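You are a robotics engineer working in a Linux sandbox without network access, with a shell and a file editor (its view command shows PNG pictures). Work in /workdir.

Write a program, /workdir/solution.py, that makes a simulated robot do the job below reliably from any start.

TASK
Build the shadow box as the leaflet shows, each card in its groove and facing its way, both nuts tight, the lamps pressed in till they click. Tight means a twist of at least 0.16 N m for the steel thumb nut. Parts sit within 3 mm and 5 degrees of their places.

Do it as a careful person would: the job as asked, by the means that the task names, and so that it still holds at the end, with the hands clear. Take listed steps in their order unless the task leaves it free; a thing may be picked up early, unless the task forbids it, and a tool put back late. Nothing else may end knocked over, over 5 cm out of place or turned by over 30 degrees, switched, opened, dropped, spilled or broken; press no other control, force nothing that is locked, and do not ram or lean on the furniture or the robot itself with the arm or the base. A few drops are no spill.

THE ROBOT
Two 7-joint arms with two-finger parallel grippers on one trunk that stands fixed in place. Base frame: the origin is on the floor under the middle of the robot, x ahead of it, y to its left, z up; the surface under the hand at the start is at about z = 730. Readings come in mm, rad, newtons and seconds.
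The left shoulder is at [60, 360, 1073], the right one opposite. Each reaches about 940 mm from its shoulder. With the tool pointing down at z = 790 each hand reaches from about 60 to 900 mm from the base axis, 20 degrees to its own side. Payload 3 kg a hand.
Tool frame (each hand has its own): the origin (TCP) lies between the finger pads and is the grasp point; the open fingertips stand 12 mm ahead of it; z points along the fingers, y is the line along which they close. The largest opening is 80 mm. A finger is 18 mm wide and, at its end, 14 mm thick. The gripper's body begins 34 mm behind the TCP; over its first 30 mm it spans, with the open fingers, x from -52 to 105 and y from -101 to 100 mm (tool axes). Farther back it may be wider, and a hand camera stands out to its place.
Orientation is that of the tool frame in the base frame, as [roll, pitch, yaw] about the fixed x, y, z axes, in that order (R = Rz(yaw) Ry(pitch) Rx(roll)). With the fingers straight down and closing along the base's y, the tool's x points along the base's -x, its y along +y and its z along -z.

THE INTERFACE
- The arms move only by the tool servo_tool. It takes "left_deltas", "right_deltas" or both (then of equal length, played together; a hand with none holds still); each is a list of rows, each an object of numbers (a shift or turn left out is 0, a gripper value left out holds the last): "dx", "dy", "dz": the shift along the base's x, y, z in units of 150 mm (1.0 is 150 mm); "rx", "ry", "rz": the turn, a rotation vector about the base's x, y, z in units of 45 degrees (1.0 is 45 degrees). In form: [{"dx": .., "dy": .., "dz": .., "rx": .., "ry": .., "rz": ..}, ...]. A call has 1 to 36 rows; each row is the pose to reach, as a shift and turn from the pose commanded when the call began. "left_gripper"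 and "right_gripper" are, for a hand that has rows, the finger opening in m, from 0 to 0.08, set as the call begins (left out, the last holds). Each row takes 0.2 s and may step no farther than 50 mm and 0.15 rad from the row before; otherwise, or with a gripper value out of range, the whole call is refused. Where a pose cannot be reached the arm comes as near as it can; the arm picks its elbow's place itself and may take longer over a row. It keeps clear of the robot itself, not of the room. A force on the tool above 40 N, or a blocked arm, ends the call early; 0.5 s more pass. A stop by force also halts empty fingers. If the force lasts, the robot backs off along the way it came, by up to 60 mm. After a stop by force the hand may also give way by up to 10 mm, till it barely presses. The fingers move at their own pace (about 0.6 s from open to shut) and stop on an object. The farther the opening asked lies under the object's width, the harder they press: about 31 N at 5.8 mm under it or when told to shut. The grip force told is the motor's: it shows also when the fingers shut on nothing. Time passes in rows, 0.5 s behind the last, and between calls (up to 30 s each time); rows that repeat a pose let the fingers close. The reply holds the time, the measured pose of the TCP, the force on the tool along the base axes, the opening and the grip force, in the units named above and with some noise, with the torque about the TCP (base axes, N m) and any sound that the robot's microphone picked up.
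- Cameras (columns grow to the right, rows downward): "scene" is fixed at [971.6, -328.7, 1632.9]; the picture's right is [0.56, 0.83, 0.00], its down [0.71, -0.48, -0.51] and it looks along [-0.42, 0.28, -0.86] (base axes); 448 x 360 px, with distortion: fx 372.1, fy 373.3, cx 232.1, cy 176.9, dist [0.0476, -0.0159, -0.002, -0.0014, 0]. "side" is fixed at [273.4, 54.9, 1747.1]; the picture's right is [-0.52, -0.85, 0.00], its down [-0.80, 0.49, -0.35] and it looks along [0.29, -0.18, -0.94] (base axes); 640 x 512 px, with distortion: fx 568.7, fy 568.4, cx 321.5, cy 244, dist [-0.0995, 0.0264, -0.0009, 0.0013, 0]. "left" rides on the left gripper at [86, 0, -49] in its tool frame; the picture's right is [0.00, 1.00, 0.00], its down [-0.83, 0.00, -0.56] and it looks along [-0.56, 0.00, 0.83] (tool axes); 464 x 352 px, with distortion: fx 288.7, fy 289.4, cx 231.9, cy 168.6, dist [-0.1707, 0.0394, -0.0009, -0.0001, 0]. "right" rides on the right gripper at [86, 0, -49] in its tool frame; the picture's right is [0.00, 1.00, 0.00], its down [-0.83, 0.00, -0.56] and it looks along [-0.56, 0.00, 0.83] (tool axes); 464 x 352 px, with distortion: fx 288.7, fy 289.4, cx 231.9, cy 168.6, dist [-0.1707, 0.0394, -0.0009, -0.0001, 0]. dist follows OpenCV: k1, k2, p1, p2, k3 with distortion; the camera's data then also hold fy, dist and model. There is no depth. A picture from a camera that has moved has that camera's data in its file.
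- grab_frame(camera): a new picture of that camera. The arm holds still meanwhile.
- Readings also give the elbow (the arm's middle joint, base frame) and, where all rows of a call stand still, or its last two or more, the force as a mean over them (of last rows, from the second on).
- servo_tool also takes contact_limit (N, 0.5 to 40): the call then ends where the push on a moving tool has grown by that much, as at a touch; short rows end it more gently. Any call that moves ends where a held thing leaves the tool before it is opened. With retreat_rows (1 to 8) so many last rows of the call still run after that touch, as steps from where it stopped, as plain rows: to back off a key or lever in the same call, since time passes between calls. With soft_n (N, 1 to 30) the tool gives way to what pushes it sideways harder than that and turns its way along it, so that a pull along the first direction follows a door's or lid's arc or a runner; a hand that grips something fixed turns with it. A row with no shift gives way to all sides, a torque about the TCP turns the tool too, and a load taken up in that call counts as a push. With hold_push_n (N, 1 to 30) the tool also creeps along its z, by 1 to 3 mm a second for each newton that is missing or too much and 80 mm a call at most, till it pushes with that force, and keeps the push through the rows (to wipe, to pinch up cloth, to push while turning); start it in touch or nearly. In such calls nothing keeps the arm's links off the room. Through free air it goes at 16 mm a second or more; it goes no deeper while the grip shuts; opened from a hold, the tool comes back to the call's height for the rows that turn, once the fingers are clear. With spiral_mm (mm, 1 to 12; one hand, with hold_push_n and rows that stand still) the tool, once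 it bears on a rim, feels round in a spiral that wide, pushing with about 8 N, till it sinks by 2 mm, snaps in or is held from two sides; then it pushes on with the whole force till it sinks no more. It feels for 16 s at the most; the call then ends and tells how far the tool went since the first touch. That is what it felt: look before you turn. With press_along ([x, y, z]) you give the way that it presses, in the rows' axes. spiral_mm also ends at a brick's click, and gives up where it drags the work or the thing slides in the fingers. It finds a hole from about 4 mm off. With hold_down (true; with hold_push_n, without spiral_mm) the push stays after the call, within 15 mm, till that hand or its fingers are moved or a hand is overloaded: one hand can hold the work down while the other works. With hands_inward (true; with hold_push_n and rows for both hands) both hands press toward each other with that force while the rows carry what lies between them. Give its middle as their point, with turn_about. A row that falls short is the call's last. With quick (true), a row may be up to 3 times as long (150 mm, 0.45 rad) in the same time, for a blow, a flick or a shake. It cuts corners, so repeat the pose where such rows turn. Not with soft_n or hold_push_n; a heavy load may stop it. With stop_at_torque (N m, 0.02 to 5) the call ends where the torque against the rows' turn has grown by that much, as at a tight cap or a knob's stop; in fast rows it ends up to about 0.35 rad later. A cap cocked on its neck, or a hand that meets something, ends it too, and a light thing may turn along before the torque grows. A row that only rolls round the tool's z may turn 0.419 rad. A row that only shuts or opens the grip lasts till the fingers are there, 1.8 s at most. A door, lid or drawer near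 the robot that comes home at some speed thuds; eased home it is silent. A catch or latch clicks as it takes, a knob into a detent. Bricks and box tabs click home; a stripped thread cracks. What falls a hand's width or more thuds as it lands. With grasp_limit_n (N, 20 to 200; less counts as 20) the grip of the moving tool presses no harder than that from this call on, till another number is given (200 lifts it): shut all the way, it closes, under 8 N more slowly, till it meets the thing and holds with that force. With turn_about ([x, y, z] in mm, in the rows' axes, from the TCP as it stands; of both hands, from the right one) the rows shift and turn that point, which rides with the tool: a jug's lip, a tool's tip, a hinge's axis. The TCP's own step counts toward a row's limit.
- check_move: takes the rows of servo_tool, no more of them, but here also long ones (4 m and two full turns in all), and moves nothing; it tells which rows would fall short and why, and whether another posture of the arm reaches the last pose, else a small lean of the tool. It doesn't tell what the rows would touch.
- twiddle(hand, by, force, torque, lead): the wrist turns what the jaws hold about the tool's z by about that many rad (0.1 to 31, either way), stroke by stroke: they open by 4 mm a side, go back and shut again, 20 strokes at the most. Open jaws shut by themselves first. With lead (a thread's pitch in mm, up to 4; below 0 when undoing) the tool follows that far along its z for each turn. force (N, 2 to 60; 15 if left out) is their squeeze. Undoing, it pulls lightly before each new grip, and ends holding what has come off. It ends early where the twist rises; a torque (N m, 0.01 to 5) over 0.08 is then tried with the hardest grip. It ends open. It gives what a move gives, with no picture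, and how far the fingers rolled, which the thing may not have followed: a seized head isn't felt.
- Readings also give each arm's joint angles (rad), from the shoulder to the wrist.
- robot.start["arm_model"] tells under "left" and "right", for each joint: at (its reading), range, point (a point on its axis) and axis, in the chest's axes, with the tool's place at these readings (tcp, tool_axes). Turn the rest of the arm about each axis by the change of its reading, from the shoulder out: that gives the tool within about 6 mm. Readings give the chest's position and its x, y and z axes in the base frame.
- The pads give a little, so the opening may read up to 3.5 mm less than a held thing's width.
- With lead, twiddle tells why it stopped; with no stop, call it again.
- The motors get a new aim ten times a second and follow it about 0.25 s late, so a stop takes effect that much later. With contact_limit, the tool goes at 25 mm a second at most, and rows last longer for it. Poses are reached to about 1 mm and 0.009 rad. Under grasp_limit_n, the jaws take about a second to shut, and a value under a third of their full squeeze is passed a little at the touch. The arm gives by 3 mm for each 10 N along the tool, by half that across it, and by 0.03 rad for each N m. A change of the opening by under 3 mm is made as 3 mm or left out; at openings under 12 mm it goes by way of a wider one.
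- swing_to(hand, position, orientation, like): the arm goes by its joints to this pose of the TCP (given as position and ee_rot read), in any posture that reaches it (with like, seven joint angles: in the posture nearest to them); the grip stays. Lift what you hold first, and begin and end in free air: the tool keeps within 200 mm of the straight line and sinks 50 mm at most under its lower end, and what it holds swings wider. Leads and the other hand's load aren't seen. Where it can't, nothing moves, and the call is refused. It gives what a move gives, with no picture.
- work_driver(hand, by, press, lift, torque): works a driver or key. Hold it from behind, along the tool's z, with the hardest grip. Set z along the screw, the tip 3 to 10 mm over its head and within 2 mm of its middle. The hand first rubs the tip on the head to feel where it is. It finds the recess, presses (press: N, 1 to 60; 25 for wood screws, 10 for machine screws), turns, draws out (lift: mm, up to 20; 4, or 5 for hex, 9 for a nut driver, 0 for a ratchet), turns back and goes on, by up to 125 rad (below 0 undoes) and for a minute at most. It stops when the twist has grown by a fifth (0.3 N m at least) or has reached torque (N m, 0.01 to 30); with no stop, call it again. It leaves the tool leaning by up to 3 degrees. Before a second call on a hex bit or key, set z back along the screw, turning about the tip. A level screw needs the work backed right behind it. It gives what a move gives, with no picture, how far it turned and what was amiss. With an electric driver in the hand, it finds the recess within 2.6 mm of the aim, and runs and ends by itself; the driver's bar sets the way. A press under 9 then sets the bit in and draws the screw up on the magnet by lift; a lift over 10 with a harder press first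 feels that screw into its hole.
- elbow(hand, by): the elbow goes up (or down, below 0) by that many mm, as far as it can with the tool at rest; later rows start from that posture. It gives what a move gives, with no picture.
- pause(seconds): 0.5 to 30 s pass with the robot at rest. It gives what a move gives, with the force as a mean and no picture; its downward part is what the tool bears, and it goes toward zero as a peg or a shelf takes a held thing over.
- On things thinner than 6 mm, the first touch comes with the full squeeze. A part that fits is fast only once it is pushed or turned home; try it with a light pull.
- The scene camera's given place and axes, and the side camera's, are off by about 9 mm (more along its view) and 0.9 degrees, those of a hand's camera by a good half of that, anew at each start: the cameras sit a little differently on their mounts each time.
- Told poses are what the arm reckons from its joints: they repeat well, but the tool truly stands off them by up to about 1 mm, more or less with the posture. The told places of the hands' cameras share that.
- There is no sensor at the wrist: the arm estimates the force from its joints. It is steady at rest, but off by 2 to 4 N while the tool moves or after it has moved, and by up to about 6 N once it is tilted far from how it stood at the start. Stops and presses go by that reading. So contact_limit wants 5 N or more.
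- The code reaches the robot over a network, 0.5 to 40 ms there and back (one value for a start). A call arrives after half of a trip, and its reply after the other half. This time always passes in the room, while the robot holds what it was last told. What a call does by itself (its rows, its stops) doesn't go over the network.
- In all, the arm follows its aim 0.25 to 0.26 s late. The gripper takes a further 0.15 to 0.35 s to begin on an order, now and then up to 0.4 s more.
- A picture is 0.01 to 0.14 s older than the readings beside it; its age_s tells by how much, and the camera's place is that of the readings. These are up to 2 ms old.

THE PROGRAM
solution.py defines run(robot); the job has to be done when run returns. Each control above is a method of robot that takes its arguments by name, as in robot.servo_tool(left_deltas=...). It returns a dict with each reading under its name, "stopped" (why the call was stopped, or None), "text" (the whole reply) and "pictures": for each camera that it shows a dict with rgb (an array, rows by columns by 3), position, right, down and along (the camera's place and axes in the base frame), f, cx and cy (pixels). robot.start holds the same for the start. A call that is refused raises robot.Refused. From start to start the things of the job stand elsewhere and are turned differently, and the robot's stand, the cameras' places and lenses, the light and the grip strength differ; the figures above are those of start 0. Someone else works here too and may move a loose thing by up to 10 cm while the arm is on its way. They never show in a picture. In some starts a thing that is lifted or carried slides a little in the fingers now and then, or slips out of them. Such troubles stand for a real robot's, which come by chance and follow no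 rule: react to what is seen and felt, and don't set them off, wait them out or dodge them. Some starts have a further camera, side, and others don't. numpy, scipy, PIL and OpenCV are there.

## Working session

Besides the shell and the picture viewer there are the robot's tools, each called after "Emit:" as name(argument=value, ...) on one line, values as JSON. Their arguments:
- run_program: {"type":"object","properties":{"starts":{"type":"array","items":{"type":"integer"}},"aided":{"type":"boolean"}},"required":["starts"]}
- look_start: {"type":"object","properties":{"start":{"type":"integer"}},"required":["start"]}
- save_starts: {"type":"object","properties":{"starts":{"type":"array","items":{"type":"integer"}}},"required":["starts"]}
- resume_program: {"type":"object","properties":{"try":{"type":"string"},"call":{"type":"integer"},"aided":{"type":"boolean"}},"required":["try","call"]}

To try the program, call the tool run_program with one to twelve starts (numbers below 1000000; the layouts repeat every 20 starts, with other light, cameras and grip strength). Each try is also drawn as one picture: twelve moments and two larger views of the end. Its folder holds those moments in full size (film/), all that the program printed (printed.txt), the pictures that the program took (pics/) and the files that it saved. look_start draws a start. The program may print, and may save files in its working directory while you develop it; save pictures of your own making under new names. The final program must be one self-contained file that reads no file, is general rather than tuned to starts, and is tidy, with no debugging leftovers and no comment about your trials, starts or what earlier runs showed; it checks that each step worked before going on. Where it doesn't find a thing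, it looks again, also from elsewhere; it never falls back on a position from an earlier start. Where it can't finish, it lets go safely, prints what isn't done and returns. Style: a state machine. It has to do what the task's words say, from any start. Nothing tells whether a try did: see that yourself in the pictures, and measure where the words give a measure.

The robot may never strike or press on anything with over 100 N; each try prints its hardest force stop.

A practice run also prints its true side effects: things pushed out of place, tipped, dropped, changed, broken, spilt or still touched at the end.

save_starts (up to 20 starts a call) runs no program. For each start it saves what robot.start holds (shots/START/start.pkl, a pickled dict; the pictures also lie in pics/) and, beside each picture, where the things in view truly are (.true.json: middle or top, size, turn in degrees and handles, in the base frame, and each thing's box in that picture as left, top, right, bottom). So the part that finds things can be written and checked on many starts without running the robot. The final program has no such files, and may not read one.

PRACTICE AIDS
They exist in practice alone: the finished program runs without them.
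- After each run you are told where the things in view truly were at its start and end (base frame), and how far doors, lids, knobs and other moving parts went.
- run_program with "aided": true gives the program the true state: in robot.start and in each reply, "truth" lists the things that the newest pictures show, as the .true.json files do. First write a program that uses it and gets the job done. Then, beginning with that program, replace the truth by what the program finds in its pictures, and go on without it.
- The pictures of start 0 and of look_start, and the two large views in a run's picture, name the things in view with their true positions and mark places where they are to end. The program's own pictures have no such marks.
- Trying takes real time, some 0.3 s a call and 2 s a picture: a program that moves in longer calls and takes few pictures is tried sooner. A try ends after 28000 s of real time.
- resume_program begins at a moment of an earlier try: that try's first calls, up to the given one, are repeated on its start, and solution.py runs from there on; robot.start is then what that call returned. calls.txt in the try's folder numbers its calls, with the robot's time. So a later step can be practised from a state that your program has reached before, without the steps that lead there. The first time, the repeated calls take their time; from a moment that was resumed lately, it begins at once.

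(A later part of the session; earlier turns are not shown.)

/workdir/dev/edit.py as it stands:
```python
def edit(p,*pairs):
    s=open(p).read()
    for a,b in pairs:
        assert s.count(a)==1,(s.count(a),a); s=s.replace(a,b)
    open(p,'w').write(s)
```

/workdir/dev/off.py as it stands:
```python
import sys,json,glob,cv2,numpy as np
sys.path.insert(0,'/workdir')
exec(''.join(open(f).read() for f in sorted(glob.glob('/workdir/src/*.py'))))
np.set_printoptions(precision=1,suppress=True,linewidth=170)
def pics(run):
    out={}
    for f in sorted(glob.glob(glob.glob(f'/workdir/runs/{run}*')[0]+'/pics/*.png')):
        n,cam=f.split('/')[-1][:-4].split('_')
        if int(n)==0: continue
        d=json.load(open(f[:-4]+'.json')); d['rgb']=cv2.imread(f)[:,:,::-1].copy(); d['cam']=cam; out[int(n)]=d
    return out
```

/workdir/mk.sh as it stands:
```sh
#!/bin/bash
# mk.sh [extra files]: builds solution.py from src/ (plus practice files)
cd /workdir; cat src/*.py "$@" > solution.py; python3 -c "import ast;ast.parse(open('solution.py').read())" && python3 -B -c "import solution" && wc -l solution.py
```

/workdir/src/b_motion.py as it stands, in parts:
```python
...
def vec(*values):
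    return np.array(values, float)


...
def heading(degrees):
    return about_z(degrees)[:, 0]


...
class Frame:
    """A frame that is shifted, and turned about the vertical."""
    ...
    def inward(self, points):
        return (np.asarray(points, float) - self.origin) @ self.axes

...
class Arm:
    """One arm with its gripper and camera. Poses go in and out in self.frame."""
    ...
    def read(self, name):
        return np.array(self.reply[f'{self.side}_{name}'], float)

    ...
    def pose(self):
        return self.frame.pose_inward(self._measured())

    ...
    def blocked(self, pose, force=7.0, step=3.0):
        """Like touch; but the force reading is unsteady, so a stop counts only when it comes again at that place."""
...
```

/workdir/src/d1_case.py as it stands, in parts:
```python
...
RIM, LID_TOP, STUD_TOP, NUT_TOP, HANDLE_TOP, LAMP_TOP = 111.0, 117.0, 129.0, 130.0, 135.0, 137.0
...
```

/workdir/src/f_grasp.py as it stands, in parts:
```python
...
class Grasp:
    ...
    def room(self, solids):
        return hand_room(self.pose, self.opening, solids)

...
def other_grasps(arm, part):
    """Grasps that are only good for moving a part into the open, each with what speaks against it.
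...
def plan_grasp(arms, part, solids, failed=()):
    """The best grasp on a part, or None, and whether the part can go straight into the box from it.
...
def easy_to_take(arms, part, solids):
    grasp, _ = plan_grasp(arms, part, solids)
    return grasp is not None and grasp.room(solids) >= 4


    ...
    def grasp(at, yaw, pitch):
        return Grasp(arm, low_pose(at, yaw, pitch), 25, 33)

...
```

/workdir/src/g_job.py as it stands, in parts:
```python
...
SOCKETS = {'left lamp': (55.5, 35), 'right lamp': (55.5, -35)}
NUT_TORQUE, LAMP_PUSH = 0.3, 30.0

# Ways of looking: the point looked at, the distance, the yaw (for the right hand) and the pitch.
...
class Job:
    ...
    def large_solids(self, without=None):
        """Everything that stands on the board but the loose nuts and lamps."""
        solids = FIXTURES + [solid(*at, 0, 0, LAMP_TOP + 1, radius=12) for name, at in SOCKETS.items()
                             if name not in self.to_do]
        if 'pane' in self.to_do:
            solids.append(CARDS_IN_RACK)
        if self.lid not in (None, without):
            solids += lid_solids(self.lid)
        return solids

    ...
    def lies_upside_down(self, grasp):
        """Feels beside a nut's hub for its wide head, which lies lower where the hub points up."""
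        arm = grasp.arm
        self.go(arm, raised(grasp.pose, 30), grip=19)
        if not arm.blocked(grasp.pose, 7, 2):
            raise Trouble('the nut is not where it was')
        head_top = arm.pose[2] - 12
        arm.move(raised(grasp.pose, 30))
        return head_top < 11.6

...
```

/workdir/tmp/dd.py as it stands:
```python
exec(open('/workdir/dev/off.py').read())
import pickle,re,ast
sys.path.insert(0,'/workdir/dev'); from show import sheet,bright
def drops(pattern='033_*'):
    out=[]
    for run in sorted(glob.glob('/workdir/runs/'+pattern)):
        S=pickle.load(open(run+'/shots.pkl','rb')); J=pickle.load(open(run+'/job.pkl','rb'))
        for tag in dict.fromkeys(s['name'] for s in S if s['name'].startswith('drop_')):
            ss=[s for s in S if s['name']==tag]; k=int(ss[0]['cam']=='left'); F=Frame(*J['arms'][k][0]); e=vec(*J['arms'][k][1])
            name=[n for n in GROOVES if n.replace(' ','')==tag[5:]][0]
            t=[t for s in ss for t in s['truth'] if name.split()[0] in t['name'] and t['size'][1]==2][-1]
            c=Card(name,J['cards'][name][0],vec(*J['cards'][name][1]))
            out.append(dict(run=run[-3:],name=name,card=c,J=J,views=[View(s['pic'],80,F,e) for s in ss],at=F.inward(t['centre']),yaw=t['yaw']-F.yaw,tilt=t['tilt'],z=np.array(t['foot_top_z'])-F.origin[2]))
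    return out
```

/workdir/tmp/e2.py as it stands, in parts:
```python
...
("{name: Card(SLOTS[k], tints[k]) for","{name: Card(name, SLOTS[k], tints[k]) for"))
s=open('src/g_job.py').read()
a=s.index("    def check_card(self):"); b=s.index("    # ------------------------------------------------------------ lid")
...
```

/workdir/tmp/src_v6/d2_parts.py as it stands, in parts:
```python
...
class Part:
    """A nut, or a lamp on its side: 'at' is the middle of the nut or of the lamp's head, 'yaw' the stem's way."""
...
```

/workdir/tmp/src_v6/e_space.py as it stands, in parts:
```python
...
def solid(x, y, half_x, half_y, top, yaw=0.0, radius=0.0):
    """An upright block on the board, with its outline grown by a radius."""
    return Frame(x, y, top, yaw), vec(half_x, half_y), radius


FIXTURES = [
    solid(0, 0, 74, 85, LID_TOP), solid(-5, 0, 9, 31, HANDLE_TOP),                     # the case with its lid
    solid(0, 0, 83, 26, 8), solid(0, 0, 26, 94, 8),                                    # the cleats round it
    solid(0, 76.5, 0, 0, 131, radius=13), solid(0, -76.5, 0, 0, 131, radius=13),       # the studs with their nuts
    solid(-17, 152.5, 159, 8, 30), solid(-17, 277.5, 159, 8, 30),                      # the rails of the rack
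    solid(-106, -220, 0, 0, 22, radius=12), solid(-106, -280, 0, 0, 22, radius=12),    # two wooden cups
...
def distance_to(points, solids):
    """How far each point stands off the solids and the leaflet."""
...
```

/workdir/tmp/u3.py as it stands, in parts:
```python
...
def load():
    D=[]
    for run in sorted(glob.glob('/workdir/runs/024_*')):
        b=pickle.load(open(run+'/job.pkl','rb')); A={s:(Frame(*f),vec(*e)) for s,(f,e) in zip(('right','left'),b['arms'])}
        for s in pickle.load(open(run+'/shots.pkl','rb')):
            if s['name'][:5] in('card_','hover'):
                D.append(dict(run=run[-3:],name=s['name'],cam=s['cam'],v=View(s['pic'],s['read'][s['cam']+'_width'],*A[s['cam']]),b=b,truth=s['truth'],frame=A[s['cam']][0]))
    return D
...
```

```bash
cd /workdir; python3 - <<'EOF'
import sys; sys.path.insert(0,'dev')
from edit import edit
edit('src/g_job.py',("if not arm.blocked(grasp.pose, 7, 2):","if not arm.blocked(grasp.pose, 7, 1):"))
EOF
cat > tmp/v19.py <<'EOF'
import os; os.environ['OMP_NUM_THREADS']='1'; os.environ['OPENBLAS_NUM_THREADS']='1'
exec(open('/workdir/tmp/dd.py').read())
import multiprocessing as mp
class R: pass
r=R(); r.start=pickle.load(open('/workdir/shots/0/start.pkl','rb'))
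A=[Arm(r,'right'),Arm(r,'left')]
for a in A: a.frame=Frame(538,-5,738,0)
xs=np.arange(170,-150,-15); ys=np.arange(145,-170,-15)
def one(x):
    s=''
    for y in ys:
        p=Part('nut',vec(x,y,0))
        if distance_to(vec(x,y,5)[None],FIXTURES).min()<11: s+='#'; continue
        g,w=plan_grasp(A,p,FIXTURES); s+='W' if w and g.arm is A[0] else 'o' if g else '.'
    return f'{x:5d} '+' '.join(s)
print('      ',ys)
with mp.Pool(2) as P:
    for s in P.imap(one,xs): print(s,flush=True)
print(plan_grasp(A,Part('nut',vec(4,-110,0)),FIXTURES))
EOF
time python3 tmp/v19.py
```

```text
       [ 145  130  115  100   85   70   55   40   25   10   -5  -20  -35  -50  -65  -80  -95 -110 -125 -140 -155]
  170 # # # # # # # # # # # # # # # # # # # # #
  155 o . . . . . . . . . . . . . . . . o o o o
  140 # . . W o . . . . . . . . . . o W W W W W
  125 # . . W o . . . . . . . . . . . W W W W W
  110 # . . o . . . . . . . . . . . . o o W W W
   95 # . . o . . . . . . . . . . . . . o o W W
   80 # o o . # # # # # # # # # # # # . o o W W
   65 # o o . # # # # # # # # # # # # # o o W W
   50 # o o . # # # # # # # # # # # # # o o o W
   35 # o o # # # # # # # # # # # # # # o o o W
   20 # . o # # # # # # # # # # # # # # o o o W
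    5 # . o # # # # # # # # # # # # # # . o o W
  -10 # . o # # # # # # # # # # # # # # o o o W
  -25 # o o # # # # # # # # # # # # # # o o o W
  -40 # o o . # # # # # # # # # # # # # o o o W
  -55 # o o . # # # # # # # # # # # # # o o o W
  -70 # o o . # # # # # # # # # # # # # o o W W
  -85 # o o . . . . . # # # # # . . . o o o W W
 -100 # W o o . . . o o o o o o o o o o o W W W
 -115 # W W o o o o o o o o o o o o o o W W W W
 -130 # W W W W W W o o o o o o o W W W W W W W
 -145 # W W W W W W W W W W W W W W W W W W W W
(None, False)
real	1m6.455s
user	2m9.218s
sys	0m0.068s
```

```bash
cd /workdir; grep -n "STUD_TOP\|^RIM\|^LID_TOP" src/d*.py | head; cat > tmp/v20.py <<'EOF'
exec(open('/workdir/tmp/dd.py').read())
class R: pass
r=R(); r.start=pickle.load(open('/workdir/shots/0/start.pkl','rb'))
A=[Arm(r,'right'),Arm(r,'left')]
for a in A: a.frame=Frame(538,-5,738,0)
F=FIXTURES[:4]+FIXTURES[6:]
for at in [(4,-110),(4,-107),(30,-104),(45,-99),(-40,-99),(-88,45),(-97,0),(4,110)]:
    p=Part('nut',vec(*at,0))
    for S in (FIXTURES,F):
        c=other_grasps(A[0],p); rooms=np.array([g.room(S) for g,_ in c]); k=np.argsort(-rooms)[:2]
        g,w=plan_grasp(A,p,S); print(at,g and g.pose,[(round(rooms[i],1),c[i][0].pose[3:5]) for i in k])
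EOF
python3 tmp/v20.py
```

```text
src/d1_case.py:5:RIM, LID_TOP, STUD_TOP, NUT_TOP, HANDLE_TOP, LAMP_TOP = 111.0, 117.0, 129.0, 130.0, 135.0, 137.0
(4, -110) None [(np.float64(1.6), array([100., -32.])), (np.float64(1.3), array([ 90., -32.]))]
(4, -110) [   4.  -111.6   16.9   90.   -32.     0. ] [(np.float64(4.4), array([-90.,  50.])), (np.float64(3.6), array([ 90., -32.]))]
(4, -107) None [(np.float64(-1.3), array([100., -32.])), (np.float64(-1.6), array([-70.,  50.]))]
(4, -107) [   4.  -108.6   16.9   90.   -32.     0. ] [(np.float64(3.1), array([-90.,  50.])), (np.float64(3.0), array([-80.,  50.]))]
(30, -104) None [(np.float64(2.0), array([-90.,  50.])), (np.float64(0.9), array([-80.,  50.]))]
(30, -104) [  30.  -106.3   16.6  -90.    50.     0. ] [(np.float64(3.1), array([-90.,  50.])), (np.float64(0.9), array([-80.,  50.]))]
(45, -99) None [(np.float64(0.9), array([-90.,  50.])), (np.float64(-1.5), array([-90.,  45.]))]
(45, -99) None [(np.float64(0.9), array([-90.,  50.])), (np.float64(-1.5), array([-90.,  45.]))]
(-40, -99) None [(np.float64(-0.6), array([-90.,  50.])), (np.float64(-1.5), array([-90.,  45.]))]
(-40, -99) None [(np.float64(0.9), array([-90.,  50.])), (np.float64(-1.5), array([-90.,  45.]))]
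(-88, 45) None [(np.float64(-3.3), array([180.,  45.])), (np.float64(-3.5), array([180.,  50.]))]
(-88, 45) None [(np.float64(-3.3), array([180.,  45.])), (np.float64(-3.5), array([180.,  50.]))]
(-97, 0) [-99.3   0.4  16.6 170.   50.    0. ] [(np.float64(3.5), array([  0., -32.])), (np.float64(3.1), array([190.,  50.]))]
(-97, 0) [-99.3   0.4  16.6 170.   50.    0. ] [(np.float64(3.5), array([  0., -32.])), (np.float64(3.1), array([190.,  50.]))]
(4, 110) None [(np.float64(1.6), array([260., -32.])), (np.float64(1.3), array([-90., -32.]))]
(4, 110) [  4.  111.6  16.9 -90.  -32.    0. ] [(np.float64(3.6), array([-90., -32.])), (np.float64(3.3), array([260., -32.]))]
```

```bash
cd /workdir; cp -r src tmp/src_v7a; cat > tmp/e4.py <<'EOF'
import sys; sys.path.insert(0,'dev')
from edit import edit
edit('src/e_space.py',
("    solid(0, 76.5, 0, 0, 131, radius=13), solid(0, -76.5, 0, 0, 131, radius=13),       # the studs with their nuts\n",
 "    solid(0, 0, 3, 80, STUD_TOP),                                                      # the studs\n"))
edit('src/g_job.py',
("NUT_TORQUE, LAMP_PUSH = 0.3, 30.0\n","""FITTED = {name: solid(*at, 0, 0, top + 1, radius=13)
          for places, top in ((STUDS, NUT_TOP), (SOCKETS, LAMP_TOP)) for name, at in places.items()}
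NUT_TORQUE, LAMP_PUSH = 0.3, 30.0
"""),
("""        solids = FIXTURES + [solid(*at, 0, 0, LAMP_TOP + 1, radius=12) for name, at in SOCKETS.items()
                             if name not in self.to_do]
""","""        solids = FIXTURES + [block for name, block in FITTED.items() if name not in self.to_do]
"""))
EOF
python3 tmp/e4.py; sed -n '/^AFTER_TROUBLE/,/^$/p' src/g_job.py; grep -n "FIXTURES" src/*.py; sed -n '/^def find_parts/,$p' src/d2_parts.py | head -70; ls shots | head -30; python3 -c "
import json,glob
print(json.load(open(glob.glob('/workdir/shots/0/pics/*side*.true.json')[0]))[:2] if 0 else open(glob.glob('/workdir/shots/0/pics/*scene*.true.json')[0]).read()[:500])"
```

```text
AFTER_TROUBLE = {'measure_right': 'measure_left', 'move_lid': 'survey', 'rake': 'find_card',
                 'take_card': 'find_card', 'insert_card': 'find_card', 'rescue_card': 'find_card',
                 'search_card': 'check_card', 'take_lid': 'check_lid', 'place_lid': 'check_lid',
                 'take_part': 'survey', 'move_part': 'survey', 'turn_nut': 'survey',
                 'start_nut': 'check_stud', 'tighten_nut': 'check_stud', 'insert_lamp': 'press_lamp'}

src/e_space.py:36:FIXTURES = [
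src/g_job.py:90:        solids = FIXTURES + [block for name, block in FITTED.items() if name not in self.to_do]
src/g_job.py:285:            if part.at[0] > 20 and not easy_to_take(self.arms, part, FIXTURES) and self.count('rake') < 6:
src/g_job.py:397:        solids = FIXTURES + [solid(*bar[:2], 1, 68, bar[2] + 7) for bar in self.other_bars().values()]
def find_parts(views, solids):
    """The nuts and lamps that lie on the board in these views, the clearest first."""
    grid = plane(np.arange(-216, 198), np.arange(-346, 347), 12)
    on_board = np.pad(np.ones(np.subtract(grid.shape[:2], 60)), 30)
    holes, lamps, weights = [], [], []
    for view in views:
        pixels = view.project(grid)
        light = cv2.GaussianBlur(View.pick(view.light, pixels), (0, 0), 1.1)
        free = (View.pick(view.beside(solids), pixels) > 0.999).astype(np.uint8)
        distance = np.linalg.norm(grid - view.position, axis=-1)
        steep = (view.position[2] - 12) / distance
        holes.append(hole_map(light))
        lamps.append(lamp_map(light, View.pick(view.cream, pixels)))
        weights.append(on_board * cv2.erode(free, disc(8)) * (steep > 0.55) * (200 * steep / distance) ** 4)
    weights, guesses, parts = np.array(weights), [], []
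    for fit, images, least in ((fit_lamp, lamps, 0.15), (fit_nut, holes, 0.08)):
        answer = ((weights * images).sum(0) / np.maximum(weights.sum(0), 0.02)).astype(np.float32)
        for _ in range(8):
            i, j = np.unravel_index(answer.argmax(), answer.shape)
            if answer[i, j] < least:
                break
            cv2.circle(answer, (int(j), int(i)), 15, 0, -1)
            guesses.append(fit(views[weights[:, i, j].argmax()], grid[i, j]))
    for part in sorted(guesses, key=lambda guess: -guess.score):
        if part.score > 0.47 and distance_to(part.at, solids + part_solids(parts)) > 3:
            parts.append(part)
    return parts


# The lamp holes and the stud holes: x, y and radius.
LID_HOLES = np.array([(55.5, 35, 5), (55.5, -35, 5), (0, 76.5, 3.7), (0, -76.5, 3.7)])


def lid_solids(lid):
    return [solid(*lid.origin[:2], 74, 85, 6, lid.yaw), solid(*lid.outward([-5, 0, 0])[:2], 9, 31, 24, lid.yaw)]


def fit_lid(view, lid, reach, holes=LID_HOLES):
    """Moves a lid's frame (on its top face) onto its holes; returns it with the number of holes that agree."""
    found = [fit_hole(view, lid.outward([x, y, 0]), radius, reach) for x, y, radius in holes]
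    clear = np.array([score > 0.2 for _, score in found])
    if not clear.any():
        return lid, 0
    model, seen = holes[clear, :2] @ [1, 1j], np.array([at for at, _ in found])[clear, :2] @ [1, 1j]
    turn = ((seen - seen.mean()) * np.conj(model - model.mean())).sum() + np.exp(1j * np.radians(lid.yaw))
    turn /= abs(turn)
    middle = seen.mean() - turn * model.mean()
    agreeing = (np.abs(middle + turn * model - seen) < 1.5).sum()
    return Frame(middle.real, middle.imag, lid.origin[2], np.degrees(np.angle(turn))), agreeing


def find_lid(views, solids):
    """The frame of the lid where it lies on the board, or None."""
    xs, ys, reach = np.arange(-260, 260, 3.0), np.arange(-420, 200, 3.0), np.arange(-135, 136, 3.0)
    pixels = [view.project(plane(xs, ys, 6)) for view in views]
    free = [View.pick(view.beside(solids), p) for view, p in zip(views, pixels)]
    wood = sum(View.pick(wood_map(view), p) * f for view, p, f in zip(views, pixels, free)) / np.maximum(sum(free), 1)
    guesses = []
    for yaw in range(0, 180, 3):
        edge = (np.abs(Frame(yaw=yaw).inward(plane(reach, reach, 0))[..., :2]) - vec(73, 84)).max(-1)
        inside, rim = edge < 0, (edge > 0) & (edge < 12)
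        score = cv2.filter2D(wood, -1, inside / inside.sum() - 0.5 * rim / rim.sum(), borderType=cv2.BORDER_CONSTANT)
        score[(np.abs(xs) > 130)[:, None] | (ys < -290)] = 0
        i, j = np.unravel_index(score.argmax(), score.shape)
        guesses.append((score[i, j], xs[i], ys[j], yaw))
    _, x, y, yaw = max(guesses)
    views = sorted(views, key=lambda view: np.linalg.norm(view.position - vec(x, y, 0)))
    for view, turn in itertools.product(views, (0, 180, 90, 270)):
        lid, agreeing = fit_lid(view, Frame(x, y, 6, yaw + turn), 9)
        if agreeing >= 3:
0
1
10
11
12
13
14
15
16
17
18
19
2
3
4
5
6
7
8
9
{"time_s": 0.0, "things": [{"name": "clear pane", "centre": [675.0, 160.0, 789.0], "size": [136.0, 2.0, 100.0], "yaw": -90.0, "tilt": 0, "foot_top_z": [739.0, 839.0], "box": [298, 150, 345, 191]}, {"name": "white scene card", "centre": [567.0, 160.0, 789.0], "size": [136.0, 2.0, 100.0], "yaw": -90.0, "tilt": 0, "foot_top_z": [739.0, 839.0], "box": [274, 122, 318, 161]}, {"name": "red scene card", "centre": [495.0, 160.0, 789.0], "size": [136.0, 2.0, 100.0], "yaw": -90.0, "tilt": 0, "foot_top_z":
```

```bash
cd /workdir; python3 - <<'EOF'
import sys; sys.path.insert(0,'dev')
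from edit import edit
edit('src/e_space.py',
("    solid(0, 0, 3, 80, STUD_TOP),                                                      # the studs\n",
 "    solid(0, 76.5, 3, 3, STUD_TOP), solid(0, -76.5, 3, 3, STUD_TOP),                   # the studs\n"))
edit('src/g_job.py',
("""AFTER_TROUBLE = {'measure_right': 'measure_left', 'move_lid': 'survey', 'rake': 'find_card',
                 'take_card': 'find_card', 'insert_card': 'find_card', 'rescue_card': 'find_card',
                 'search_card': 'check_card', 'take_lid': 'check_lid', 'place_lid': 'check_lid',
""","""AFTER_TROUBLE = {'measure_right': 'measure_left', 'move_lid': 'survey', 'rake': 'find_card',
                 'take_card': 'find_card', 'insert_card': 'find_card',
                 'rescue_card': 'find_card', 'search_card': 'check_card',
                 'take_lid': 'check_lid', 'place_lid': 'check_lid',
"""))
EOF
cat > tmp/v21.py <<'EOF'
exec(open('/workdir/tmp/dd.py').read())
class R: pass
OLD=FIXTURES+[FITTED[n] for n in STUDS]
for k in range(20):
    r=R(); r.start=pickle.load(open(f'/workdir/shots/{k}/start.pkl','rb'))
    T={}
    for f in glob.glob(f'/workdir/shots/{k}/pics/*.true.json'):
        for t in json.load(open(f))['things']: T[t['name'],tuple(t['centre'])]=t
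    b=[t for t in T.values() if 'blue scene' in t['name']][0]; F=Frame(b['centre'][0]-109,b['centre'][1]-215,738,0)
    A=[Arm(r,'right'),Arm(r,'left')]
    for a in A: a.frame=F
    out=[]
    for t in T.values():
        kind='nut' if 'nut' in t['name'] else 'lamp' if 'push-in' in t['name'] else None
        at=F.inward(t['centre'])
        if kind and at[0]>15:
            for yaw in ([0] if kind=='nut' else [t['yaw']+d for d in (0,90,180,270)]):
                p=Part(kind,at-(7*heading(yaw) if kind=='lamp' else 0),yaw); a,b=easy_to_take(A,p,OLD),easy_to_take(A,p,FIXTURES)
                out.append((kind,*at[:2].round().tolist(),bool(a),'SAME' if a==b else 'DIFF'))
    print(k,[o for o in out if o[-1]=='DIFF'],len(out))
EOF
python3 tmp/v21.py
```

```text
0 [] 4
1 [] 0
2 [] 0
3 [] 0
4 [] 0
5 [] 4
6 [] 1
7 [] 0
8 [] 0
9 [] 1
10 [] 0
11 [] 1
12 [] 0
13 [] 5
14 [] 0
15 [] 1
16 [] 1
17 [] 1
18 [] 1
19 [] 0
```

```bash
cd /workdir; ./mk.sh; python3 dev/lint.py; awk 'length>120' solution.py; python3 -c "import solution"; rm -rf tmp/src_v7; cp -r src tmp/src_v7; cp solution.py tmp/solution_v7.py
```

```text
1822 solution.py
attrs not defined set()
```

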